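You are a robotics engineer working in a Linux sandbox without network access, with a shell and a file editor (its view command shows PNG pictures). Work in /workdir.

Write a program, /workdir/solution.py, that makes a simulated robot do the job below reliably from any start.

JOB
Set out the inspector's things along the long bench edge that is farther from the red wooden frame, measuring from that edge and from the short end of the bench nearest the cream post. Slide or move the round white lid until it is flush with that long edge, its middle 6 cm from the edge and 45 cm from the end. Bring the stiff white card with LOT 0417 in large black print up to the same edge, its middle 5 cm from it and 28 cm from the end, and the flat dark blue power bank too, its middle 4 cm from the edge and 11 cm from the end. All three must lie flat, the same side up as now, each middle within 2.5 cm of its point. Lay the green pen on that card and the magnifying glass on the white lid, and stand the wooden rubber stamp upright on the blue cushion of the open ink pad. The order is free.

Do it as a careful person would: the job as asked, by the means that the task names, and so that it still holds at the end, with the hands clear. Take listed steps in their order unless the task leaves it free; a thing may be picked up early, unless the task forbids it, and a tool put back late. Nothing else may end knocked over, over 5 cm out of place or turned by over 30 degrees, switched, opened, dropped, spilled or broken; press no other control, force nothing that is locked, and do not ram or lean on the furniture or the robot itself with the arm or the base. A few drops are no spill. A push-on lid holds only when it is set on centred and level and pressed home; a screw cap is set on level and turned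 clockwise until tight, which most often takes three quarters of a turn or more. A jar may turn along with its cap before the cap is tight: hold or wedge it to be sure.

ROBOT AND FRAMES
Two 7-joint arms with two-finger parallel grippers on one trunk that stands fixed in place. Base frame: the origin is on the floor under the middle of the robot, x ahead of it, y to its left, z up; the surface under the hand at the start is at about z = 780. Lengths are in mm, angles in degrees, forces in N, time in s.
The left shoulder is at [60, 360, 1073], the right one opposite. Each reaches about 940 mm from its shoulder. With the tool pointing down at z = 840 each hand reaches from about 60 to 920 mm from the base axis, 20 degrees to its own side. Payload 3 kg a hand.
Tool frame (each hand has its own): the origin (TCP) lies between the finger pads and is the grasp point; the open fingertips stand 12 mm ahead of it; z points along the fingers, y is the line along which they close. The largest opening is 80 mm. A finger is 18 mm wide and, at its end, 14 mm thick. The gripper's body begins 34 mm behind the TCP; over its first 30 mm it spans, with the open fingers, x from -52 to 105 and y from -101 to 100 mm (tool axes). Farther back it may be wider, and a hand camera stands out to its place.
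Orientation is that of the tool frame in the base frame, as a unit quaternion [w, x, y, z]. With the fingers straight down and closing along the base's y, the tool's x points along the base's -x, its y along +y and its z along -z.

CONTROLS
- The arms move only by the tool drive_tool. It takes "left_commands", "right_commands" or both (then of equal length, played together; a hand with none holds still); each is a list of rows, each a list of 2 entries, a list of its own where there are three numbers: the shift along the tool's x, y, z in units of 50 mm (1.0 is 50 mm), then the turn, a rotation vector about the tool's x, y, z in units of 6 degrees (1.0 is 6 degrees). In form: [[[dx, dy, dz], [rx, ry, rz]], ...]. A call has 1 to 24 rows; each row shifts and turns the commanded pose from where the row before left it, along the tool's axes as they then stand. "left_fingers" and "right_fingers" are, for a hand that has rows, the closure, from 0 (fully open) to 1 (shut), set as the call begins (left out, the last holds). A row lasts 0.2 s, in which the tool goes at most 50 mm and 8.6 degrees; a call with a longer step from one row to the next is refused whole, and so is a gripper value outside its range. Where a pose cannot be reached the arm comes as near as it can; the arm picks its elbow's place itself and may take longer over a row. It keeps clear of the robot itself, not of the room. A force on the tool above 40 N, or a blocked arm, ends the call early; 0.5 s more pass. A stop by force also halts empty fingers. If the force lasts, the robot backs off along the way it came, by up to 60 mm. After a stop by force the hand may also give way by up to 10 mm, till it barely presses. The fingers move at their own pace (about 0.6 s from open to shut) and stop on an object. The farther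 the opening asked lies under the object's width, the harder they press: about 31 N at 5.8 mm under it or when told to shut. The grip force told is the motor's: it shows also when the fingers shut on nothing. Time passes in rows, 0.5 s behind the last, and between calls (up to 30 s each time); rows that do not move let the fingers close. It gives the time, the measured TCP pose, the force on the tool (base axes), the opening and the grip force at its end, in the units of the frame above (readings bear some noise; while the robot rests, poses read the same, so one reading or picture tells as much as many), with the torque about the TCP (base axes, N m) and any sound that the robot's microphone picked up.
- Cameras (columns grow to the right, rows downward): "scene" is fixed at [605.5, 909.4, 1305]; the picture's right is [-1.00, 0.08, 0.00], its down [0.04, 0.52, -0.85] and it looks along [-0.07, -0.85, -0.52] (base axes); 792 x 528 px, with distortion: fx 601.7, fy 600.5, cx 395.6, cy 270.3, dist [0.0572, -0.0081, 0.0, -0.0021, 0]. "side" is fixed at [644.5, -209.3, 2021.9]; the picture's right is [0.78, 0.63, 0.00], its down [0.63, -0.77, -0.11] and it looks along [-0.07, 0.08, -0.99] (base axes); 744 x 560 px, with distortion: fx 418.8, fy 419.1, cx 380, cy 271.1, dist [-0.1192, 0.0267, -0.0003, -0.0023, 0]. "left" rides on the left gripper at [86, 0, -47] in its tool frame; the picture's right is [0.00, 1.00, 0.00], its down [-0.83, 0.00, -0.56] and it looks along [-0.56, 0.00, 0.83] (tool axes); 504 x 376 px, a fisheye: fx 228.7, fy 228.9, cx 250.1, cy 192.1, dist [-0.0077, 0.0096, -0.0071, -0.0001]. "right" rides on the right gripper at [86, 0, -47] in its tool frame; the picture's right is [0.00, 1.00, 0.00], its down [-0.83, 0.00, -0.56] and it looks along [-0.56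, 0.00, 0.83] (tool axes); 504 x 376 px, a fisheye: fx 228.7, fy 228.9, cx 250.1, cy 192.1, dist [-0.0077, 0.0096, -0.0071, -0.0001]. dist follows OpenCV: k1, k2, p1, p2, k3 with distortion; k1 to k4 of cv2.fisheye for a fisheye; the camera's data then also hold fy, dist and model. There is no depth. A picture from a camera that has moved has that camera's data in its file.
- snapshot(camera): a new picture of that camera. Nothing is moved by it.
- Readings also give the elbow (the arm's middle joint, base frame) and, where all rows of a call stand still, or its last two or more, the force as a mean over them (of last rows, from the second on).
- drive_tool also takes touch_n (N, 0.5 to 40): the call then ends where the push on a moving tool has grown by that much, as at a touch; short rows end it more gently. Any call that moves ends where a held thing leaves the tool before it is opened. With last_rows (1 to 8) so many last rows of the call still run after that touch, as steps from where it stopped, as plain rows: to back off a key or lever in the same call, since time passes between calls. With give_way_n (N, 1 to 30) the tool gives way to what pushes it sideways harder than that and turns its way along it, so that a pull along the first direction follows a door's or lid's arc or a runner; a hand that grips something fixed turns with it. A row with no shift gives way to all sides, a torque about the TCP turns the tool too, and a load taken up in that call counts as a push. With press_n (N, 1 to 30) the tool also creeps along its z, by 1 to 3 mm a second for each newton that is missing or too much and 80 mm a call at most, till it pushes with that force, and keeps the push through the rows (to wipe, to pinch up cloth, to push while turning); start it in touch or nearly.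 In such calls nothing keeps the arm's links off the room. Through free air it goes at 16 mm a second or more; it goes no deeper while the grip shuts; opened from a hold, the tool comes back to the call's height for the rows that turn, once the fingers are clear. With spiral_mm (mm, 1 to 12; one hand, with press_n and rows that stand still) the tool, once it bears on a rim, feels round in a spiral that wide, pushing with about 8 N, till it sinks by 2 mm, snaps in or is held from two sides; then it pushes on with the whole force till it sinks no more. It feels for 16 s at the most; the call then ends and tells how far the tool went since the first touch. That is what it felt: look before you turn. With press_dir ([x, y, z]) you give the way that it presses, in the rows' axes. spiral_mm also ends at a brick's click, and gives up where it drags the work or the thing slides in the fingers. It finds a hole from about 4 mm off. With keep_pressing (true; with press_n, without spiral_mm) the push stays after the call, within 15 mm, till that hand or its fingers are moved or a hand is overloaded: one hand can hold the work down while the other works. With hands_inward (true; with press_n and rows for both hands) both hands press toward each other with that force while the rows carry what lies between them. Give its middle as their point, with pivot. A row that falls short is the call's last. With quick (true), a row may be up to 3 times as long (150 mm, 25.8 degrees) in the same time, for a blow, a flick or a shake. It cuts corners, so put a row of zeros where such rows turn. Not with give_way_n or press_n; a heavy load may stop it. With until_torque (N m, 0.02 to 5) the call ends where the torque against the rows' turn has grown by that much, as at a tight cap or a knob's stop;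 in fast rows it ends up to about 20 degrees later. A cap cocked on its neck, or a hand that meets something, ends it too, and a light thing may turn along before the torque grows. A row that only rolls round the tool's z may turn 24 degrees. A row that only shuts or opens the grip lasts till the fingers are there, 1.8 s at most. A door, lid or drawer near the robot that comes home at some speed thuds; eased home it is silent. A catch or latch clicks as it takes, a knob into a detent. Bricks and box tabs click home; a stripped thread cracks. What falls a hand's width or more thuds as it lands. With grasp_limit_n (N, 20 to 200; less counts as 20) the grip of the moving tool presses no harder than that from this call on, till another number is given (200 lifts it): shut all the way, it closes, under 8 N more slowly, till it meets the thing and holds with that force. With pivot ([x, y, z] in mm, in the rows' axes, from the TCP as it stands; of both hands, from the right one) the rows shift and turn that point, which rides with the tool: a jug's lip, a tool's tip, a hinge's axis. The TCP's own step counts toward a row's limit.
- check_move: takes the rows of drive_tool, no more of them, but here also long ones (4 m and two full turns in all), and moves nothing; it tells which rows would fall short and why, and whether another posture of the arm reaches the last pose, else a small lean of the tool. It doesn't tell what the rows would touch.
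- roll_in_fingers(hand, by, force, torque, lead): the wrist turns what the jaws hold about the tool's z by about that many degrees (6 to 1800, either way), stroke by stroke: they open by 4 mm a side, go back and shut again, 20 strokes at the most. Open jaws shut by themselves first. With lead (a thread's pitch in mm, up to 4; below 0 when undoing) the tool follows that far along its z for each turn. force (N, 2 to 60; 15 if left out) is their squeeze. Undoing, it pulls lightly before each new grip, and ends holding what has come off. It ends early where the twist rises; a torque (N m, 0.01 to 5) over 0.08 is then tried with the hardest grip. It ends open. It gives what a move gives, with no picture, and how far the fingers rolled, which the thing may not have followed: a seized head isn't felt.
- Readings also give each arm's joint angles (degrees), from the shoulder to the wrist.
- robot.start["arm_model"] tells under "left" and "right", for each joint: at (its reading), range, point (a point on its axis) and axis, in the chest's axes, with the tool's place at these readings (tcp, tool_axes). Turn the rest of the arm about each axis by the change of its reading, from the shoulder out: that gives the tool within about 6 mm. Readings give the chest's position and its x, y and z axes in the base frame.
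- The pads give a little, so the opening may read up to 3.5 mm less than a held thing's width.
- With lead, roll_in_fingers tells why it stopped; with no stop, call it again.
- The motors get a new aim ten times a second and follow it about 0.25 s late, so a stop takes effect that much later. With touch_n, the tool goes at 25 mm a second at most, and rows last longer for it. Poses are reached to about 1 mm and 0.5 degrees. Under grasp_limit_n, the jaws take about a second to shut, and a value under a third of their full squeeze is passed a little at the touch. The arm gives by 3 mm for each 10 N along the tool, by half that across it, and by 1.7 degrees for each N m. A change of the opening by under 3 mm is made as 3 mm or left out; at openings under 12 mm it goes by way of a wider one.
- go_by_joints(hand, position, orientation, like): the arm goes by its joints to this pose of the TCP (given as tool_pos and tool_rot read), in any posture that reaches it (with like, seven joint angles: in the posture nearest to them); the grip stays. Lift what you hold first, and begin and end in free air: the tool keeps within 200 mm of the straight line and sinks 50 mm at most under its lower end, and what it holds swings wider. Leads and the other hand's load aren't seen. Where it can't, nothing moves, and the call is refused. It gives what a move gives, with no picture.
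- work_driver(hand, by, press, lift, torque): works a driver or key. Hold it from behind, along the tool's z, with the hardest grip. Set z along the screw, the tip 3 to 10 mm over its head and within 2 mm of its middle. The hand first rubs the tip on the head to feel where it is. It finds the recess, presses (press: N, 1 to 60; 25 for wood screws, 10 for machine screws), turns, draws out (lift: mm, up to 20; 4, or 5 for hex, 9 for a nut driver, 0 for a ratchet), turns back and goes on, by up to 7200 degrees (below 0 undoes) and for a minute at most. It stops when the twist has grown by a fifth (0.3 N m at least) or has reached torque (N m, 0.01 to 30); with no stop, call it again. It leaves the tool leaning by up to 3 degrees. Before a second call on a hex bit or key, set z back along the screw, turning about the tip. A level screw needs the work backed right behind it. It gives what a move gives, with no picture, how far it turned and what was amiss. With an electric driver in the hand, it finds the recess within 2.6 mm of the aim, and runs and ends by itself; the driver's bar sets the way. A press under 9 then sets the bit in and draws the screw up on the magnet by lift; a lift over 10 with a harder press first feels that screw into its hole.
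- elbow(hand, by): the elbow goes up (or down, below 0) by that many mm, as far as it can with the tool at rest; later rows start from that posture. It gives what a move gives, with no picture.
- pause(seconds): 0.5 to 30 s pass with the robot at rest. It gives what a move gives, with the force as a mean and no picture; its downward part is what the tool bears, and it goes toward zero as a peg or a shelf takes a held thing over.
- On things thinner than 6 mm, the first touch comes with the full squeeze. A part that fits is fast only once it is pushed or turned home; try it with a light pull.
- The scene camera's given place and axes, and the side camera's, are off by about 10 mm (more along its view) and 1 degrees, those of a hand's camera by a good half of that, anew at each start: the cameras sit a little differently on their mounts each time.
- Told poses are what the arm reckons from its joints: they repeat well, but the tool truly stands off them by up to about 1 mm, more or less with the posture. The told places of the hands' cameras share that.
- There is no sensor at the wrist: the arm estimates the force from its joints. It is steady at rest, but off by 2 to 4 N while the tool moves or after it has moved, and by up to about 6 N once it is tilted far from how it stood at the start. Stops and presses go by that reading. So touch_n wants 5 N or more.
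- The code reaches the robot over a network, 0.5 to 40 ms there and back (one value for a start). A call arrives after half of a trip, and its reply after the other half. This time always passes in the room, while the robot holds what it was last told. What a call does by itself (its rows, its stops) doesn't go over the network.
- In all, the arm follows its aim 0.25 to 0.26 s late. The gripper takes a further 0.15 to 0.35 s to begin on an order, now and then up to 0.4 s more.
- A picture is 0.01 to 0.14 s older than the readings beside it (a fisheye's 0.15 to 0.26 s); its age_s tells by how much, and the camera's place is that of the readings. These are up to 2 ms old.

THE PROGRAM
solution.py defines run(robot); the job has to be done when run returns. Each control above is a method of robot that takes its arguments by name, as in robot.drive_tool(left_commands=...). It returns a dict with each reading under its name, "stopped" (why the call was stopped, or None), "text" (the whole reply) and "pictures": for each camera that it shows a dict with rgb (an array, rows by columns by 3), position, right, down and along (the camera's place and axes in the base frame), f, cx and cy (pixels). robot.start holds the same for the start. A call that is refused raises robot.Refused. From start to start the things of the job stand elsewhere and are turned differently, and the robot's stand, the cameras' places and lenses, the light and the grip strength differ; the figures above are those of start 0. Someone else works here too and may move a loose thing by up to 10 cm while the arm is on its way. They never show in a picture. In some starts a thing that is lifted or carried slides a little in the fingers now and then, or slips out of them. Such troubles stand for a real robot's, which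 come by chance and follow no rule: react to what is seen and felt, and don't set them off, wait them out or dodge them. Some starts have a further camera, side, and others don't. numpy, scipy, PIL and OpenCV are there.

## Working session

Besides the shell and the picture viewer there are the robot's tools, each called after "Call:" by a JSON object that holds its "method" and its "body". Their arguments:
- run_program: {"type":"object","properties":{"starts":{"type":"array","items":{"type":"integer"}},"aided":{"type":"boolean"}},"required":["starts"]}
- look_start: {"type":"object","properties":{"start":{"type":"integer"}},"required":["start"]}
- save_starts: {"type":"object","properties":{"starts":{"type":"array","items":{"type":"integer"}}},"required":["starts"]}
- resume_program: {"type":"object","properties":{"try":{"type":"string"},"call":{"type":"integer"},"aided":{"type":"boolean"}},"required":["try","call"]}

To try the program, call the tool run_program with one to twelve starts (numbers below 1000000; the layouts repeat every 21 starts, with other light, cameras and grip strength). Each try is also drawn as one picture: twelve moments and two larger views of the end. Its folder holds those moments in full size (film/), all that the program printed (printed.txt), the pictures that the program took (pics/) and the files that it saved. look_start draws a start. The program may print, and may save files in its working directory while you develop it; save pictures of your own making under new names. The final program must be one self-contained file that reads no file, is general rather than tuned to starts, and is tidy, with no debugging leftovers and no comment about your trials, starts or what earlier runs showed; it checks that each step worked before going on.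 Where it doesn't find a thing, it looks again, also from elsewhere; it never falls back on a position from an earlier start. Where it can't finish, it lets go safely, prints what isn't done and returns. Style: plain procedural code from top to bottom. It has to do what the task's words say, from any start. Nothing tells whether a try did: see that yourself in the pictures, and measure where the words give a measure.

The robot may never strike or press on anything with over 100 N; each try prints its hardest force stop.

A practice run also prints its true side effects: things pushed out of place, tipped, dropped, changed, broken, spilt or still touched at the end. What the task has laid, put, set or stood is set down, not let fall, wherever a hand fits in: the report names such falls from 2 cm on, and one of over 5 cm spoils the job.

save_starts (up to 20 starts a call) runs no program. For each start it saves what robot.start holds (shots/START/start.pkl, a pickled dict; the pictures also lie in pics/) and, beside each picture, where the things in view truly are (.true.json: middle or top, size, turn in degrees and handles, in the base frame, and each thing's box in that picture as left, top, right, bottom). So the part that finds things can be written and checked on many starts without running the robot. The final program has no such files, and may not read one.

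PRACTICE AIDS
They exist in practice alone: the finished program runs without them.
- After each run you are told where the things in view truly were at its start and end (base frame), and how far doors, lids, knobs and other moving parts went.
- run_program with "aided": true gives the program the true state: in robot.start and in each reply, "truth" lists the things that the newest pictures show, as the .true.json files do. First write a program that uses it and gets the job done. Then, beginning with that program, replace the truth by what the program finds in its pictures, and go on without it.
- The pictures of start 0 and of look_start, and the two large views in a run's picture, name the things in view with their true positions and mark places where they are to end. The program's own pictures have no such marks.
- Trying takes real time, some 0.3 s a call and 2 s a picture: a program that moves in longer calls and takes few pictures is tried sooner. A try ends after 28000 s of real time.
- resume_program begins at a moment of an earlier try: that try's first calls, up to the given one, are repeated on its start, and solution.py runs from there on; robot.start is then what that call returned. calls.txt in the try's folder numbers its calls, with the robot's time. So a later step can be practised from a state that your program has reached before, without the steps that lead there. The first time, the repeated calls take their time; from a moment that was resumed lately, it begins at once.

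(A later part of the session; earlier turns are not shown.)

```bash
cd /workdir && cat parts/1_head.py parts/2_vision.py
```

```text
"""Set out the inspector's things along the bench edge.

The robot stands at the long edge away from the red frame, with the cream post's end of the
bench to its left. The hand cameras survey the bench and are calibrated against each other's
views. Then one step at a time is planned, checked from close by, carried out and checked again.

Lengths are in mm and angles in degrees. A thing's pose is [x, y, z of its underside, yaw];
a hand's pose is [x, y, z of the TCP, yaw, tilt], with the fingers down at a tilt of zero.
Bench coordinates are the distances from the long edge and from the short end.
"""
from itertools import product

import cv2
import numpy as np
from scipy import ndimage
from scipy.optimize import least_squares
from scipy.spatial.transform import Rotation

TABLE = 780.0
SIDES = {"left": 1, "right": -1}
GOALS = {"lid": (60, 450), "card": (50, 280), "power bank": (40, 110)}
BASES = {"stamp": "ink pad", "magnifier": "lid", "pen": "card"}
ORDER = ("lid", "power bank", "card", "pen", "magnifier", "stamp")

# How a thing looks: for each colour, level slices through it as rounded rectangles
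# (x, y, z, half length, half width, corner radius, wall thickness or 0 if solid).
LOOKS = {
    "ink pad": {
        "blue": [(0, 0, 14, 50, 31, 1, 0)],
        "plain": [(0, 36, 2, 54, 71, 4, 0), (0, 0, 15, 54, 35, 4, 0), (0, 72, 9, 54, 35, 4, 0)],
    },
    "lid": {"white": [(0, 0, 9, 58, 58, 58, 0)]},
    "card": {"white": [(0, 0, 0.8, 63.5, 38, 0, 0)]},
    "power bank": {
        "plain": [(0, 0, 3, 70, 34, 10, 0), (0, 0, 13, 70, 34, 10, 0)],
        "navy": [(0, 0, 14, 68, 32, 9, 0)],
    },
    "stamp": {
        "wood": [(0, 0, z, 31, 13, 2, 0) for z in (5, 11, 17)]
        + [(0, 0, z, r, r, r, 0) for z, r in
           ((24, 8), (31, 7.5), (38, 9), (45, 12), (52, 14.5), (59, 15.5), (66, 13.5), (72, 8))],
    },
    "magnifier": {
        "dark": [(52.5, 0, z, 42, 42, 42, 5) for z in (4, 9, 14)]
        + [(-66, 0, 9, 31, 12, 12, 0), (-35, 0, 9, 20, 10, 10, 0), (-10, 0, 9, 25, 8, 4, 0)],
    },
    "pen": {"lime": [(-21.5, 0, 5, 41.5, 5.5, 3, 0)], "dark": [(37, 0, 5, 17, 5.5, 2, 0)]},
}

# The room a thing takes up, as rounded boxes (x, y, half length, half width, corner radius, height).
SOLIDS = {
    "ink pad": [(0, 0, 55, 36, 4, 14), (0, 72, 55, 36, 4, 14)],
    "lid": [(0, 0, 58, 58, 58, 9.5)],
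    "card": [(0, 0, 63.5, 38, 0, 0.8)],
    "power bank": [(0, 0, 70, 34, 8, 15)],
    "stamp": [(0, 0, 31, 15, 2, 20), (0, 0, 16, 16, 16, 78)],
    "magnifier": [(52.5, 0, 42, 42, 42, 16), (-42, 0, 55, 12, 10, 18)],
    "pen": [(0, 0, 71, 6, 5, 11)],
}

SYMMETRY = {"ink pad": 360, "lid": 10, "card": 180, "power bank": 180, "stamp": 180, "magnifier": 360, "pen": 360}

# Things that are lifted: places to grip along them, the fingertips' height, openings, the width.
GRIPS = {
    "power bank": ((0, -15, 15, -30, 30), 3, (80,), 68),
    "stamp": ((0,), 45, (56,), 31),
    "magnifier": ((-8, -18, -30), 2, (44, 30), 16),
    "pen": ((0, -15, 15, -30, 30, -45), 2, (36, 20), 10.5),
}
# Ways to lie on a base, the best first: shifts along the thing, shifts across it, and turns.
RESTS = {
    "stamp": ((0, -6, 6), (0, -4, 4), (0, -5, 5)),
    "magnifier": ((-8, 0, -16), (0, -8, 8), range(0, 180, 15)),
    "pen": ((0, -10, 10), (0, -10, 10), (0, -10, 10, -20, 20)),
}

# The hand as discs: the body (x, y, z, radius in the tool frame), and a finger from its inner face.
BODY = [(0, y, -34, 33) for y in (-70, -35, 0, 35, 70)] + [(-22, 0, -34, 31), (50, 0, -34, 22), (84, 0, -34, 22),
                                                           (0, 0, -130, 52)]
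FINGER = [(7, 12, 10), (14, -10, 15)]
SHOULDER = np.array([60, 360, 1073])
TILTS = (0, -8, -14, -20, 12, 24)
LANES = (200, 150, 105, 65, 35)
LIFTS = (30, 38, 50, 105)
HOVER = TABLE + 125
PARKED = {"left": np.array([330.0, 580, 1050, 0, 0]), "right": np.array([330.0, -580, 1050, 0, 0])}
# Where the bench is looked at from: the hand, its bench coordinates, its height and its yaw.
STATIONS = [
    ("right", 150, 520, 220, 75), ("right", 110, 620, 260, 0), ("right", 150, 620, 200, -70),
    ("right", 110, 900, 260, 0), ("right", 150, 900, 200, 75),
    ("left", 150, 190, 200, -75), ("left", 110, 280, 260, 0), ("left", 150, 440, 220, 75),
]
AMPLE, ENOUGH, BRUSHING = 15, 4, -20  # margins of room and reach

FOLLOW = 0.8  # the most that a dragged thing follows of the fingers' way
MOST_TRIES = 24
STILL = [[0, 0, 0], [0, 0, 0]]

STRIP = (360, 1150)  # the part of the bench that is searched, from the edge and from the end
CELL = 3.0
# The overlap that a fit needs where a thing is expected, and where it is not.
FAIR_FIT = 0.5
SURE_FIT = {"ink pad": 0.8, "lid": 0.78, "card": 0.76, "power bank": 0.62, "stamp": 0.62, "magnifier": 0.58, "pen": 0.68}

state = {}


# ---------------------------------------------------------------- geometry

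def turned(xy, degrees):
    """Points turned about the origin."""
    xy = np.asarray(xy, float)
    c, s = np.cos(np.radians(degrees)), np.sin(np.radians(degrees))
    return np.stack([c * xy[..., 0] - s * xy[..., 1], s * xy[..., 0] + c * xy[..., 1]], -1)


def wrapped(degrees, period=360):
    return (degrees + period / 2) % period - period / 2


def in_frame(xy, pose):
    """Base points in the frame of a thing."""
    return turned(xy - pose[:2], -pose[3])


def from_bench(uv):
    return state["corner"] + turned(np.asarray(uv, float) * [1, -1], state["skew"])


def to_bench(xy):
    return turned(xy - state["corner"], -state["skew"]) * [1, -1]


def box_distance(xy, x, y, half_x, half_y, radius):
    """Signed distance from points to a rounded rectangle."""
    a = np.abs(xy[..., 0] - x) - (half_x - radius)
    b = np.abs(xy[..., 1] - y) - (half_y - radius)
    return np.hypot(np.maximum(a, 0), np.maximum(b, 0)) + np.minimum(np.maximum(a, b), 0) - radius


def footprint_distance(name, pose, xy):
    return np.min([box_distance(in_frame(xy, pose), *box[:5]) for box in SOLIDS[name]], 0)


def stepped(waypoints, stride):
    """Poses along straight legs, at most a stride and a small turn apart."""
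    poses = []
    for a, b in zip(waypoints, waypoints[1:]):
        steps = max(np.linalg.norm(b[:3] - a[:3]) / stride, np.linalg.norm(b[3:] - a[3:]) / 6.5, 1)
        poses.extend(np.linspace(a, b, int(np.ceil(steps)) + 1)[1:])
    return np.array(poses)


def raised(pose, z):
    return np.r_[pose[:2], z, pose[3:]]


def grid(xs, ys):
    return np.stack(np.meshgrid(xs, ys, indexing="ij"), -1).astype(float)


def ramp(value, zero, one):
    return np.clip((value - zero) / (one - zero), 0, 1)


# ---------------------------------------------------------------- pictures

def colour_maps(rgb, fingers, shaded):
    """How well each pixel matches each colour that matters, with the fingers' grey as neutral."""
    rgb = cv2.GaussianBlur(rgb.astype(np.float32), (0, 0), 0.7)
    grey = np.median(rgb[fingers], 0) * [1.035, 0.98, 1.0]
    rgb *= np.float32(np.clip(grey.mean() / grey, 0.85, 1.18))
    red, green, blue = rgb[..., 0], rgb[..., 1], rgb[..., 2]
    light = rgb.mean(-1)
    g_r, b_g, r_b = ((a - b) / (light + 15) for a, b in ((green, red), (blue, green), (red, blue)))
    least_green = np.interp(light, [60, 100, 135, 170, 200], [0.19, 0.14, 0.10, 0.07, 0.06])
    greenish = ramp(g_r / least_green, 0.5, 1.5) * ramp(b_g, 0.07, 0.01)
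    lime = ramp(g_r, 0.05, 0.2) * ramp(r_b / (np.abs(g_r) + 0.1), -0.36, -0.16) * ramp(b_g, -0.10, -0.22)
    peak = 130 if shaded else np.clip(np.percentile(light, 99.5), 185, 235)
    white = ramp(light / peak, 0.57, 0.85) * ramp(np.abs(r_b), 0.3, 0.2) * (1 - greenish * ramp(light, 225, 200))
    wood = ramp(r_b, 0.14, 0.3) * ramp(g_r, 0.1, 0.02) * ramp(g_r / (np.abs(r_b) + 0.01), -0.85, -0.7)
    return {
        "bench": greenish * (1 - lime) * (1 - white), "lime": lime, "white": white, "wood": wood,
        "plain": (1 - greenish) * ramp(light, 215, 185),
        "blue": ramp(b_g, 0.18, 0.32) * ramp(r_b, -0.25, -0.42),
        "navy": ramp(b_g, 0.0, 0.07) * ramp(r_b, -0.55, -0.42) * ramp(light, 215, 185),
        "dark": ramp(g_r / least_green, 0.85, 0.35) * ramp(light, 185, 140) * (1 - wood),
    }


def lens_angle(picture, angle):
    k = picture["dist"]
    return angle * (1 + k[0] * angle ** 2 + k[1] * angle ** 4 + k[2] * angle ** 6 + k[3] * angle ** 8)


def camera_rays(picture):
    """The sight line of each pixel of a fisheye, in the camera's axes."""
    height, width = picture["rgb"].shape[:2]
    column, row = np.meshgrid(np.arange(width), np.arange(height))
    x, y = (column - picture["cx"]) / picture["f"], (row - picture["cy"]) / picture["fy"]
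    radius = np.hypot(x, y) + 1e-9
    angles = np.linspace(0, 1.5, 300)
    angle = np.interp(radius, lens_angle(picture, angles), angles)
    return np.stack([np.sin(angle) * x / radius, np.sin(angle) * y / radius, np.cos(angle)], -1)


def camera_pose(picture, error):
    """A camera's place and axes, given the shift and turn by which it sits off on its mount."""
    axes = np.stack([picture["right"], picture["down"], picture["along"]], 1)
    return picture["position"] + axes @ error[:3], axes @ Rotation.from_rotvec(error[3:], degrees=True).as_matrix()


def prepare(view):
    """Work out a view's sight lines, its colours, and which pixels can tell where a colour is."""
    own_rays = camera_rays(view["picture"])
    view["origin"], view["axes"] = camera_pose(view["picture"], state["mount"][view["hand"]])
    view["rays"] = own_rays @ view["axes"].T
    start, rays = (view["origin"] - view["tcp"]) @ view["tool"], view["rays"] @ view["tool"]
    in_lens = own_rays[..., 2] > 0.48
    view["open"] = in_lens & (view["rays"][..., 2] < -0.25)
    for face in (-12, 14, 10):
        hit = start + rays * ((face - start[0]) / np.minimum(rays[..., :1], -1e-3))
        off_finger = np.abs(np.abs(hit[..., 1]) - view["gap"] / 2 - 13)
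        view["open"] &= ~(((off_finger < 19) & (hit[..., 2] < 18)) | (hit[..., 2] < -15))
    fingers = in_lens & (off_finger < 5) & (np.abs(hit[..., 2] + 18) < 10)
    shaded = view["origin"][2] < TABLE + 120  # by the hand itself
    view["colours"] = colour_maps(view["picture"]["rgb"], fingers, shaded)

    no_stamp = view["open"] & (ndimage.maximum_filter(view["colours"]["wood"], 3) < 0.5)
    on_bench = (to_bench(at_height(view["origin"], view["rays"], TABLE)) > 2).all(-1)
    view["usable"] = {"white": view["open"] & on_bench if shaded else view["open"], "wood": view["open"] & on_bench,
                      "blue": no_stamp, "lime": no_stamp, **dict.fromkeys(("plain", "dark", "navy"), no_stamp & on_bench)}
    return view


def pixels_of(view, xy, z):
    """Where points at height z show in a view, as columns and rows."""
    picture = view["picture"]
    q = (np.concatenate([xy, np.full_like(xy[..., :1], z)], -1) - view["origin"]) @ view["axes"]
    radius = np.hypot(q[..., 0], q[..., 1]) + 1e-9
    scale = lens_angle(picture, np.minimum(np.arctan2(radius, q[..., 2]), 1.5)) / radius
    return (np.float32(picture["cx"] + picture["f"] * scale * q[..., 0]),
            np.float32(picture["cy"] + picture["fy"] * scale * q[..., 1]))


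def from_above(view, image, xy, z):
    """An image of the view laid out on a level grid of points; zero where they are hidden."""
    return cv2.remap(np.float32(image * view["open"]), *pixels_of(view, xy, z), cv2.INTER_LINEAR)


def at_height(origin, rays, z):
    return origin[:2] + rays[..., :2] * ((z - origin[2]) / np.minimum(rays[..., 2:], -1e-3))


def outline_distance(slices, pose, origin, rays):
    """How far sight lines pass outside a thing's outline; below zero where they hit it."""
    nearest = np.inf
    for x, y, z, half_x, half_y, radius, wall in slices:
        d = box_distance(in_frame(at_height(origin, rays, pose[2] + z), pose), x, y, half_x, half_y, radius)
        nearest = np.minimum(nearest, np.maximum(d, -d - wall) if wall else d)
    return nearest


def middle_height(name):
    return np.mean([piece[2] for piece in next(iter(LOOKS[name].values()))])


def in_view(view, name, pose):
    """Whether a thing at this pose and its surroundings would show, and steeply enough."""
    points = grid(np.arange(-120, 121, 5), np.arange(-120, 121, 5))
    around = footprint_distance(name, np.zeros(4), points) < 10
    shown = from_above(view, 1, pose[:2] + turned(points, pose[3]), pose[2] + middle_height(name))
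    sight = view["origin"] - pose[:3]
    return shown[around].mean() > 0.85 and sight[2] > 0.55 * np.linalg.norm(sight)


def doubt(view, pose):
    """About how far off a place may be that is measured in this view."""
    sight = view["origin"] - pose[:3]
    return sight @ sight / sight[2] / 350


def fit(view, name, pose):
    """Move a thing's outline onto the picture. Gives the pose and the overlap, from 0 to 1."""
    pose = np.array(pose, float)
    span = np.linalg.norm(view["origin"] - pose[:3])
    near = (view["rays"] @ (pose[:3] - view["origin"]) > np.sqrt(max(span ** 2 - 135 ** 2, 0)))
    for other in state["things"].keys() & BASES.keys() if name not in BASES else ():
        slices = sum(LOOKS[other].values(), [])
        near[near] = outline_distance(slices, state["things"][other], view["origin"], view["rays"][near]) > 3
    pools = []
    for colour, slices in LOOKS[name].items():
        pool = near & view["usable"][colour]
        pools.append((slices, view["rays"][pool], view["colours"][colour][pool]))

    def layers(band):
        for slices, rays, match in pools:
            d = outline_distance(slices, pose, view["origin"], rays)
            yield slices, rays, match, d, np.flatnonzero(np.abs(d) < band)

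    for softness in (4.0, 2.0, max(0.8, span / 300)):
        samples = [(slices, rays[rim][::len(rim) // 1200 + 1], match[rim][::len(rim) // 1200 + 1])
                   for slices, rays, match, _, rim in layers(3 * softness + 3)]
        if len(samples[0][1]) < 30:
            return pose, 0.0

        def misfit(step):
            trial = pose + [step[0], step[1], 0, step[2]]
            return np.concatenate([
                0.5 - 0.5 * np.tanh(outline_distance(slices, trial, view["origin"], rays) / softness) - match
                for slices, rays, match in samples] + [0.02 * step])

        step = least_squares(misfit, np.zeros(3), method="lm", xtol=1e-2, ftol=1e-3, max_nfev=40).x
        pose += [step[0], step[1], 0, step[2]]
    overlaps = []
    for _, _, match, d, _ in layers(0):
        inside, around = d < -span / 500, (d > span / 250) & (d < 9)
        if inside.any() and around.any():
            overlaps.append(match[inside].mean() * (1 - match[around].mean()))
    if len(overlaps) < len(pools):
        return pose, 0.0
    return pose, float(0.65 * overlaps[0] + 0.35 * overlaps[-1])


def templates(name):
    """A thing's outline from above at each yaw: positive inside, negative just around it."""
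    if name not in state["templates"]:
        points = grid(CELL * np.arange(-42, 43), CELL * np.arange(-42, 43))
        rays = np.concatenate([points, np.full_like(points[..., :1], -1e5)], -1)
        state["templates"][name] = {}
        for yaw in range(0, SYMMETRY[name], 10):
            masks = []
            for slices in LOOKS[name].values():
                d = outline_distance(slices, np.array([0, 0, 0, yaw]), np.array([0, 0, 1e5]), rays)
                inside, around = d < 1, (d > 3) & (d < 12)
                masks.append(np.float32(inside / inside.sum() - around / around.sum()))
            state["templates"][name][yaw] = masks
    return state["templates"][name]


def search(view, name, z):
    """The likeliest few poses of a thing on the part of the bench that a view shows."""
    u = np.arange(-150, STRIP[0] + 130, CELL)
    v = to_bench(view["origin"][:2])[1] + np.arange(-540, 540, CELL)
    xy = from_bench(grid(u, v)[:, ::-1])
    plans = [from_above(view, view["colours"][colour] * view["usable"][colour], xy, z + middle_height(name))
             for colour in LOOKS[name]]
    yaws = list(templates(name))
    scores = np.array([
        sum(share * cv2.matchTemplate(plan, mask, cv2.TM_CCORR) for plan, mask, share in zip(plans, masks, (1, 0.5)))
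        for masks in templates(name).values()])
    xy = xy[42:-42, 42:-42]
    uv = to_bench(xy)
    best = scores.max(0) * ((uv > -10) & (uv < STRIP)).all(-1)
    poses = []
    while len(poses) < 3 and best.max() > 0.25:
        i, j = np.unravel_index(best.argmax(), best.shape)
        poses.append(np.array([*xy[i, j], z, yaws[scores[:, i, j].argmax()] + state["skew"]]))
        best[np.linalg.norm(xy - xy[i, j], axis=-1) < 40] = 0
    if name == "stamp":
        poses = [pose + [0, 0, 0, yaw] for pose in poses[:2] for yaw in (0, 60, 120)]
    return poses


def detect(view, name, z=TABLE):
    """The best fit of a thing in a view, as pose and overlap."""
    fits = [fit(view, name, pose) for pose in search(view, name, z)]
    return max((found for found in fits if in_view(view, name, found[0])), key=lambda found: found[1],
               default=(None, 0.0))


# ---------------------------------------------------------------- the bench and the cameras

def border_points(view, along_edge):
    """Points where the green top begins, scanning in from the long edge or from the short end."""
    x, y = view["origin"][:2]
    if along_edge:
        xy = grid(y + np.arange(-300, 300, 6), np.arange(150, 800))[..., ::-1]
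    else:
        xy = grid(state["corner"][0] + np.arange(15, 330, 4), y + np.arange(400, -250, -1))
    green, shown = from_above(view, view["colours"]["bench"], xy, TABLE), from_above(view, 1, xy, TABLE)
    inside = ndimage.minimum_filter1d(green, 15, axis=1, origin=-7) > 0.5
    lines = np.flatnonzero(inside.any(1))
    first = inside[lines].argmax(1)
    clear = (first > 12) & (shown[lines, first - 12] > 0.9)
    return xy[lines[clear], first[clear]]


def border_line(along, inward, slopes):
    """Slope and offset of the line with many points on it and few outside it. Things hide the rest."""
    options = []
    for slope in slopes:
        offsets = np.sort(inward - slope * along)
        votes = (np.searchsorted(offsets, offsets + 6) - np.arange(len(offsets))
                 - 3 * np.searchsorted(offsets, offsets - 25))
        options.append((votes.max(), slope, offsets[votes.argmax()] + 3))
    _, slope, offset = max(options)
    on_line = np.abs(inward - slope * along - offset) < 4
    if len(slopes) > 1:
        slope = np.polyfit(along[on_line], inward[on_line], 1)[0]
    return slope, np.median((inward - slope * along)[on_line])


def find_bench(views):
    """Find the bench's corner and the direction of its long edge. False if they aren't in view."""
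    edge = np.concatenate([border_points(view, True) for view in views])
    if len(edge) < 30:
        return False
    slope, x0 = border_line(edge[:, 1], edge[:, 0], np.arange(-0.2, 0.2, 0.005))
    state["corner"] = np.array([x0 + slope * edge[:, 1].max(), 0])
    end = np.concatenate([border_points(view, False) for view in views if view["hand"] == "left"])
    if len(end) < 20:
        return False
    y0 = -border_line(end[:, 0], -end[:, 1], [slope])[1]
    state["corner"] = np.linalg.solve([[1, -slope], [slope, 1]], [x0, y0])
    state["skew"] = -np.degrees(np.arctan(slope))
    return True


def calibrate(sightings):
    """Find how each camera sits on its mount, so that all views put each thing at one place."""
    names = sorted({name for _, name, _ in sightings})
    heights = [pose[2] + middle_height(name) for _, name, pose in sightings]
    rays = [(np.append(pose[:2], z) - view["origin"]) @ view["axes"]
            for (view, _, pose), z in zip(sightings, heights)]

    def misfit(values):
        mount, places = dict(zip(SIDES, values[:12].reshape(2, 6))), values[12:].reshape(-1, 2)
        errors = [values[:12] / np.tile([5, 5, 10, 0.6, 0.6, 0.6], 2) / 2]
        for (view, name, pose), ray, z in zip(sightings, rays, heights):
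            origin, axes = camera_pose(view["picture"], mount[view["hand"]])
            errors.append((at_height(origin, axes @ ray, z) - places[names.index(name)]) / doubt(view, pose))
        return np.concatenate(errors)

    places = [np.median([pose[:2] for _, seen, pose in sightings if seen == name], 0) for name in names]
    guess = np.concatenate([state["mount"][hand] for hand in SIDES] + places)
    values = least_squares(misfit, guess, loss="cauchy", f_scale=1.5, max_nfev=60).x
    state["mount"] = dict(zip(SIDES, values[:12].reshape(2, 6)))


def agreed_sightings(views):
    """Each thing's best fit in any of the views, and the fits in other views that agree with it."""
    sightings = []
    for name in LOOKS:
        found = [(view, *detect(view, name)) for view in views]
        _, best_pose, best_overlap = max(found, key=lambda entry: entry[2])
        sightings += [(view, name, pose) for view, pose, overlap in found
                      if overlap > max(FAIR_FIT, best_overlap - 0.25)
                      and np.linalg.norm(pose[:2] - best_pose[:2]) < 45
                      and abs(wrapped(pose[3] - best_pose[3], SYMMETRY[name])) < 20]
    return sightings


def map_clutter(views):
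    """Chart the distance to other things. Room is free where a view looks through it onto bare top."""
    uv = grid(np.arange(-300, 600, CELL), np.arange(-300, 1500, CELL))
    free = (uv < 15).any(-1)
    for view in views:
        ground = at_height(view["origin"], view["rays"], TABLE)
        bare = (view["colours"]["bench"] > 0.5) | (to_bench(ground) < 10).any(-1)
        for name, pose in state["things"].items():
            bare |= footprint_distance(name, pose, ground) < 20
        free |= from_above(view, bare & (view["rays"][..., 2] < -0.5), from_bench(uv), TABLE + 22) > 0.5
    clutter = ndimage.binary_opening(~free, np.ones((10, 10)))
    state["clutter"] = CELL * (ndimage.distance_transform_edt(~clutter) - ndimage.distance_transform_edt(clutter))
```

```bash
cd /workdir && cat parts/3_track.py parts/4_plan.py
```

```text
# ---------------------------------------------------------------- keeping track of the things

def support(name, xy):
    """The flat thing that a loose thing rests on with its middle at xy, if any, and its height."""
    if name in BASES:
        for other, pose in state["things"].items():
            if other not in BASES and footprint_distance(other, pose, xy) < 0:
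                return other, pose[2] + SOLIDS[other][0][5]
    return None, TABLE


def settled(view, name, pose, overlap):
    """A fit, made again at the height of what the thing turns out to rest on."""
    z = support(name, pose[:2])[1]
    return (pose, overlap) if abs(z - pose[2]) < 2 else fit(view, name, raised(pose, z))


def observe(view):
    """Update the things' poses from a view. A thing that isn't where it should be is forgotten."""
    things, seen = state["things"], set()
    for name in LOOKS:
        known = things.get(name, state["last known"].get(name))
        if known is not None and not in_view(view, name, known):
            if name in things:
                continue
            known = None
        pose, overlap = (None, 0.0) if known is None else settled(view, name, *fit(view, name, known))
        found = overlap > FAIR_FIT and np.linalg.norm(pose[:2] - known[:2]) < 15
        if overlap < SURE_FIT[name] + 0.05:
            elsewhere, better = detect(view, name)
            if better > FAIR_FIT:
                elsewhere, better = settled(view, name, elsewhere, better)
            if better > overlap + 0.1 * found:
                found = found and better <= SURE_FIT[name]
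                pose, overlap = (pose, overlap) if found else (elsewhere, better)
        taken = pose is not None and name not in BASES and any(
            footprint_distance(other, things[other], pose[:2]) < 0 for other in things
            if other != name and other not in BASES)
        if found or (overlap > SURE_FIT[name] and not taken):
            error = doubt(view, pose)
            if (name not in things or error < 1.2 * state["doubts"][name]
                    or np.linalg.norm(pose[:2] - known[:2]) > 4 + 6 * error):
                things[name], state["doubts"][name] = pose, error
            seen.add(name)
        elif name in things and np.linalg.norm(view["origin"] - known[:3]) < 330:
            state["last known"][name] = things.pop(name)
    return seen


def is_done(name):
    things = state["things"]
    if name not in things:
        return False
    if name in GOALS:
        return bool((np.abs(to_bench(things[name][:2]) - GOALS[name]) < (9, 17)).all())
    base = BASES[name]
    if not is_ready(name):
        return False
    shift, turn = in_frame(things[name][:2], things[base]), things[name][3] - things[base][3]
    if name == "stamp":
        corners = shift + turned(grid((-31, 31), (-15, 15)), turn)
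        return bool((np.abs(corners) < (48, 29)).all())
    return bool(footprint_distance(base, things[base], things[name][:2]) < (-30 if name == "magnifier" else -18))


def is_ready(name):
    """Whether the thing is found, and the base that it goes on is in its place."""
    base = BASES.get(name)
    return name in state["things"] and (base is None or (is_done(base) if base in GOALS else base in state["things"]))


# ---------------------------------------------------------------- room and reach

def tool_rotation(poses):
    return Rotation.from_euler("ZY", poses[..., 3:] + [0, 180], degrees=True)


def wrist_roll(hand, poses):
    """How far the arm's last joint is from the middle of its range."""
    azimuth = np.degrees(np.arctan2(poses[..., 1] - SHOULDER[1] * SIDES[hand], poses[..., 0] - SHOULDER[0]))
    return poses[..., 3] - azimuth + 45 * SIDES[hand]


def unwound(hand, poses):
    """The same poses, with the whole turns of yaw that the wrist can follow."""
    poses, roll = np.array(poses, float), wrist_roll(hand, np.asarray(poses))
    poses[..., 3] += wrapped(roll) - roll
    return poses


def as_discs(centres, radii):
    return np.dstack([centres, np.broadcast_to(radii, centres.shape[:2])])


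def hand_discs(poses, gap):
    """The hand at each pose as level discs: x, y, the height of the underside, and the radius."""
    parts = np.array(BODY + [(0, side * (gap / 2 + y), z, radius) for side in (1, -1) for y, z, radius in FINGER])
    centres = poses[:, None, :3] + parts[:, :3] @ tool_rotation(poses).as_matrix().transpose(0, 2, 1)
    centres[..., 2] -= parts[:, 3] * np.abs(np.sin(np.radians(poses[:, 4:])))
    return as_discs(centres, parts[:, 3])


def thing_discs(name, poses):
    """A thing at each pose as level discs."""
    parts = []
    for x, y, half_x, half_y, radius, _ in SOLIDS[name]:
        xs, ys = (np.linspace(-half, half, 1 + int(np.ceil(half / 8))) for half in (half_x - radius, half_y - radius))
        parts += [(x + a, y + b, radius) for a in xs for b in ys]
    parts = np.array(parts)
    shifts = turned(parts[:, :2], poses[:, 3:4])
    return as_discs(poses[:, None, :3] + np.pad(shifts, ((0, 0), (0, 0), (0, 1))), parts[:, 2])


def gap_to(name, pose, discs):
    """How far discs are from a thing. Heights are known better, so room above it counts more."""
    xy = in_frame(discs[..., :2], pose)
    return np.min([np.maximum(box_distance(xy, *box[:5]) - discs[..., 3], 3 * (discs[..., 2] - pose[2] - box[5]))
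                   for box in SOLIDS[name]], 0)


def clearance(discs, ignore):
    """For each set of discs, the least distance to the clutter and to the things not ignored."""
    cells = np.moveaxis(to_bench(discs[..., :2]) + 300, -1, 0) / CELL
    gaps = [ndimage.map_coordinates(state["clutter"], cells, order=1, mode="nearest") - discs[..., 3]]
    gaps += [gap_to(name, pose, discs) for name, pose in state["things"].items() if name not in ignore]
    return np.min(gaps, (0, 2))


def arm_margin(hand, poses, gap, ignore):
    """For each pose, the least of the hand's clearance and of the reach, roll and bend to spare."""
    axis = tool_rotation(poses).apply([0, 0, 1])
    tcp = poses[:, :3] - SHOULDER * [1, SIDES[hand], 1]
    flange = tcp - 207 * axis
    along = (flange * axis).sum(1)
    stretch = np.hypot(along, np.linalg.norm(flange - along[:, None] * axis, axis=1) - 88)
    span = np.linalg.norm(tcp[:, :2], axis=1)
    outward = np.degrees(np.arcsin((axis * tcp)[:, :2].sum(1) / span))
    discs = hand_discs(poses, gap)
    return np.min([clearance(discs, ignore), discs[:, :len(BODY), 2].min(1) - TABLE,
                   (710 - stretch) / 2, (150 - np.abs(wrist_roll(hand, poses))) / 2,
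                   AMPLE + 3 * (np.maximum(span - 380, 0) / 15 - outward)], 0)


def toll(margins, wanted=AMPLE):
    """The cost of a way along which there are these margins."""
    lack = np.maximum(wanted - margins, 0)
    return lack.max() + 0.1 * lack.sum()


def posture_cost(hand, poses):
    """Prefer an upright hand, an easy wrist, to go on as the hand now stands, and not to repeat a setback."""
    change = np.abs(poses[:, 3:] - hand_pose(hand)[3:]).sum(1)
    setbacks = sum((np.abs(poses - pose) < (40, 40, 40, 25, 10)).all(1)
                   for other_hand, pose in state["setbacks"] if other_hand == hand)
    return (0.15 * np.abs(poses[:, 4]) + 0.008 * np.abs(wrist_roll(hand, poses) - 45 * SIDES[hand])
            + (np.minimum(0.05 * change, 1.5) if hand == state["working"] else 2) + 4 * setbacks)


def best_route(start, end, margins_at):
    """The best way between two poses of a hand: straight, or by a lane along the bench's edge."""
    routes = [[start, end]]
    for lane in LANES:
        a, b = (np.r_[from_bench([lane, to_bench(pose[:2])[1]]), pose[2:]] for pose in (start, end))
        routes += [[start, a, *turn, b, end] for turn in ([], [np.r_[a[:3], b[3:]]], [np.r_[b[:3], a[3:]]])]
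    options = []
    for route in routes:
        margins = margins_at(stepped(route, 15))
        options.append((toll(margins) + 0.03 * len(margins), margins.min(), route))
    return min(options, key=lambda option: option[0])


# ---------------------------------------------------------------- planning a step

def goal_spots(name):
    """Poses in which a thing would be set out, each followed by a cost."""
    if name in GOALS:
        yaws = (state["skew"] + 90, state["skew"] - 90) if name in GRIPS else (state["things"][name][3],)
        return np.array([(*from_bench(np.add(GOALS[name], (0, shift))), TABLE, yaw, 0.5 * abs(shift))
                         for shift in (0, -5, 5, -10, 10) for yaw in yaws])
    base = state["things"][BASES[name]]
    spots = []
    for along, across, turn, flip in product(*RESTS[name], (0, 180)):
        yaw = base[3] + turn + flip
        cost = 0.3 * np.hypot(along - RESTS[name][0][0], across) + (0 if name == "magnifier" else 0.2 * abs(turn))
        spots.append((*(base[:2] + turned((along, across), yaw)), base[2] + SOLIDS[BASES[name]][0][5], yaw, cost))
    spots = np.array(spots)
    discs = thing_discs(name, spots)
    spots[:, 4] += 0.15 * np.maximum(discs[..., 3] - to_bench(discs[..., :2])[..., 0], 0).max(1)
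    return spots


def aside_spots(name, keep_clear):
    """Free poses for a thing that has to wait, clear of some discs; the nearer its goal, the better."""
    pose = state["things"][name]
    goal = GOALS.get(name) or GOALS.get(BASES[name]) or to_bench(pose[:2])
    spots = np.array([(*from_bench((u, v)), TABLE, pose[3] + turn, 0.03 * np.hypot(u - goal[0], v - goal[1]))
                      for u in range(40, 260, 20) for v in range(80, 1000, 20)
                      for turn in ((0, 45, -45, 90, -90) if name in BASES else (0,))])
    discs = thing_discs(name, spots)
    free = (clearance(discs, {name}) > 8) & ((to_bench(discs[..., :2]).min(2) - discs[..., 3]).min(1) > 0)
    for other in GOALS:
        if other != name and other in state["things"] and not is_done(other):
            free &= gap_to(other, goal_spots(other)[0], discs).min(1) > 12
    spots = spots[free][np.argsort(spots[free, 4])]
    return np.array([spot for spot in spots[:600] if gap_to(name, spot, keep_clear).min(initial=99) > 8])


def plan_carry(name, spots, ignore, onto):
    """Choose the hand, the grip, the spot and the way to lift a thing and set it down."""
    pose = state["things"][name]
    offsets, tips, openings, width = GRIPS[name]
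    turns = range(0, 360, 15) if name == "stamp" else (0, 180)
    offset, turn, tilt, index = np.array(list(product(offsets, turns, TILTS, range(len(spots))))).T
    height = tips + 12 * np.cos(np.radians(tilt)) + 9 * np.abs(np.sin(np.radians(tilt)))
    spot_room = clearance(thing_discs(name, spots), ignore | {name, onto})[index]

    def gripping(hand, at):
        xy = at[..., :2] + offset[:, None] * turned((1, 0), at[..., 3])
        return unwound(hand, np.column_stack([xy, at[..., 2] + height, at[..., 3] + turn, tilt]))

    options = []
    for hand, opening in product(SIDES, openings):
        picks, places = gripping(hand, pose), gripping(hand, spots[index])
        margins = np.min([arm_margin(hand, picks, opening, ignore | {name, support(name, pose[:2])[0]}),
                          arm_margin(hand, places, opening, ignore | {name, onto}), spot_room], 0)
        costs = (2 * np.maximum(AMPLE - margins, 0) + spots[index, 4] + 0.15 * np.abs(offset - offsets[0])
                 + posture_cost(hand, picks) + 0.015 * np.abs(places[:, 3] - picks[:, 3]) + openings[0] - opening)
        ranked = costs.argsort()
        for i in {*ranked[:3], *(ranked[tilt[ranked] == lean][0] for lean in TILTS)}:
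            options.append((costs[i], margins[i], hand, opening, picks[i], places[i], spots[index[i], :4]))

    plans = []
    for cost, margin, hand, opening, pick, place, spot in sorted(options, key=lambda option: option[0]):
        if len(plans) > 30 or any(plan["cost"] < cost for plan in plans):
            break

        def margins_at(poses):
            held = carried(pose, pick, poses)
            return np.min([arm_margin(hand, poses, width, ignore | {name}), to_bench(held[:, :2]).min(1) / 3 + 5,
                           clearance(thing_discs(name, held), ignore | {name})], 0)

        for lift in LIFTS:
            z = pick[2] - pose[2] + TABLE + lift
            way_cost, way_margin, route = best_route(raised(pick, z), raised(place, z), margins_at)
            plans.append({
                "cost": cost + way_cost + 0.2 * (lift - LIFTS[0]), "margin": min(margin, way_margin), "name": name,
                "hand": hand, "start": pick, "route": route, "end": place, "spot": spot, "gap": opening})
    plan = min(plans, key=lambda option: option["cost"])
    plan["swept"] = np.vstack([*hand_discs(np.array([plan["start"], plan["end"]]), plan["gap"]),
                               *thing_discs(name, plan["spot"][None])])
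    return plan


def carried(pose, pick, poses):
    """Where a thing that was gripped at pick is, for each pose of the hand."""
    turn = poses[:, 3] - pick[3]
    return np.column_stack([poses[:, :2] + turned(pose[:2] - pick[:2], turn),
                            poses[:, 2] + pose[2] - pick[2], pose[3] + turn])


def slide_path(name, spots, ignore):
    """The best way along the top to one of the spots: its margin, its first leg and its poses."""
    pose = state["things"][name]
    allowance = np.clip(ENOUGH + 2 - clearance(thing_discs(name, pose[None]), ignore)[0], 0, 10)
    options = []
    for spot in spots[:25]:
        end, leg = np.r_[spot[:2], pose[2:]], spot[:2] - pose[:2]
        vias = [leg]
        if np.linalg.norm(leg) > 30:
            vias += [leg / 2 + side * turned(leg, 90) / np.linalg.norm(leg) for side in (-90, -50, -25, 25, 50, 90)]
            vias += [corner for corner in (leg * (1, 0), leg * (0, 1)) if np.linalg.norm(corner) > 8]
        for via in vias:
            if via is leg or to_bench(pose[:2] + via).min() > 35:
                path = stepped([pose, pose + np.r_[via, 0, 0], end], 8)
                margins = clearance(thing_discs(name, path), ignore) + allowance
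                length = np.linalg.norm(via) + np.linalg.norm(leg - via)
                options.append((toll(margins, 9) + spot[4] + 0.04 * length, margins.min(), via, path))
    return min(options, key=lambda option: option[0])[1:]


def plan_slide(name, spots, ignore):
    """Plan one stroke with the shut fingers on top of a thing, which follows them only in part."""
    pose, ignore = state["things"][name], ignore | {name}
    path_margin, leg, path = slide_path(name, spots, ignore)
    distance = np.linalg.norm(leg) + 1e-6
    reaches = np.arange(60)
    room = reaches[footprint_distance(name, pose, pose[:2] + reaches[:, None] * leg / distance) < -14].max()
    options = []
    for hand, share, yaw in product(SIDES, (1, 0.5, 0), range(0, 360, 30)):
        behind = share * min(0.35 * distance, room, 28)
        travel = min(distance / FOLLOW + 1, (behind + room) / 0.55)
        poses = unwound(hand, [(*(pose[:2] + (t - behind) * leg / distance), pose[2] + SOLIDS[name][0][5] + 12, yaw, 0)
                               for t in np.linspace(0, travel, 5)])
        poses[:, 3] = poses[0, 3]
        margin = arm_margin(hand, poses, 0, ignore).min()
        options.append({
            "cost": 2 * max(AMPLE - margin, 0) + 4 * (1 - share) + posture_cost(hand, poses)[0],
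            "margin": min(margin, path_margin), "name": name, "hand": hand, "start": poses[0], "end": poses[-1],
            "spot": pose + np.r_[0.55 * travel * leg / distance, 0, 0], "gap": 0,
            "left to go": np.linalg.norm(path[-1] - pose)})
    plan = min(options, key=lambda option: option["cost"])
    plan["swept"] = np.vstack([*hand_discs(stepped([plan["start"], plan["end"]], 20), 0), *thing_discs(name, path)])
    return plan


def plan_move(name, spots, ignore=frozenset(), onto=None):
    return plan_carry(name, spots, ignore, onto) if name in GRIPS else plan_slide(name, spots, ignore)


def making_room(name, waiting):
    """Plans that would help a thing to its goal: to move what is in its way, or to bring it nearer."""
    pose, spots = state["things"][name], goal_spots(name)
    loose = [other for other in waiting if other != name]
    swept = plan_move(name, spots, set(loose), BASES.get(name))["swept"]
    for other in loose:
        if gap_to(other, state["things"][other], swept).min() < ENOUGH:
            aside = aside_spots(other, swept)
            if len(aside):
                yield plan_move(other, aside[:120])
    if name in GRIPS:
        aside = aside_spots(name, np.zeros((0, 4)))
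        far = np.linalg.norm(pose[:2] - spots[0, :2])
        nearer = [spot for spot in aside if np.linalg.norm(spot[:2] - spots[0, :2]) < far - 100]
        if nearer:
            yield plan_move(name, np.array(nearer[::len(nearer) // 120 + 1]))


def wants_truing(name):
    """Whether a thing that is slid could still be brought nearer its point, with nothing on it yet."""
    things = state["things"]
    if name in GRIPS or any(support(other, pose[:2])[0] == name for other, pose in things.items()):
        return False
    return np.linalg.norm(to_bench(things[name][:2]) - GOALS[name]) > 4


def next_plan():
    """The next step of the job, or None if there is none to be taken."""
    waiting = [name for name in ORDER if name in state["things"] and state["tries"][name] < MOST_TRIES
               and (not is_done(name) or wants_truing(name))]
    plans = []
    for name in filter(is_ready, waiting):
        plan = plan_move(name, goal_spots(name), onto=BASES.get(name))
        if is_done(name) and (plan["left to go"] < 4 or plan["margin"] < ENOUGH):
            continue
        if plan["margin"] >= ENOUGH:
            return plan
        plans.append(plan)
    for plan in plans:
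        for other_plan in making_room(plan["name"], [name for name in waiting if not is_done(name)]):
            if other_plan["margin"] >= ENOUGH:
                return other_plan
    return max((plan for plan in plans if plan["margin"] > BRUSHING), key=lambda plan: plan["margin"], default=None)
```

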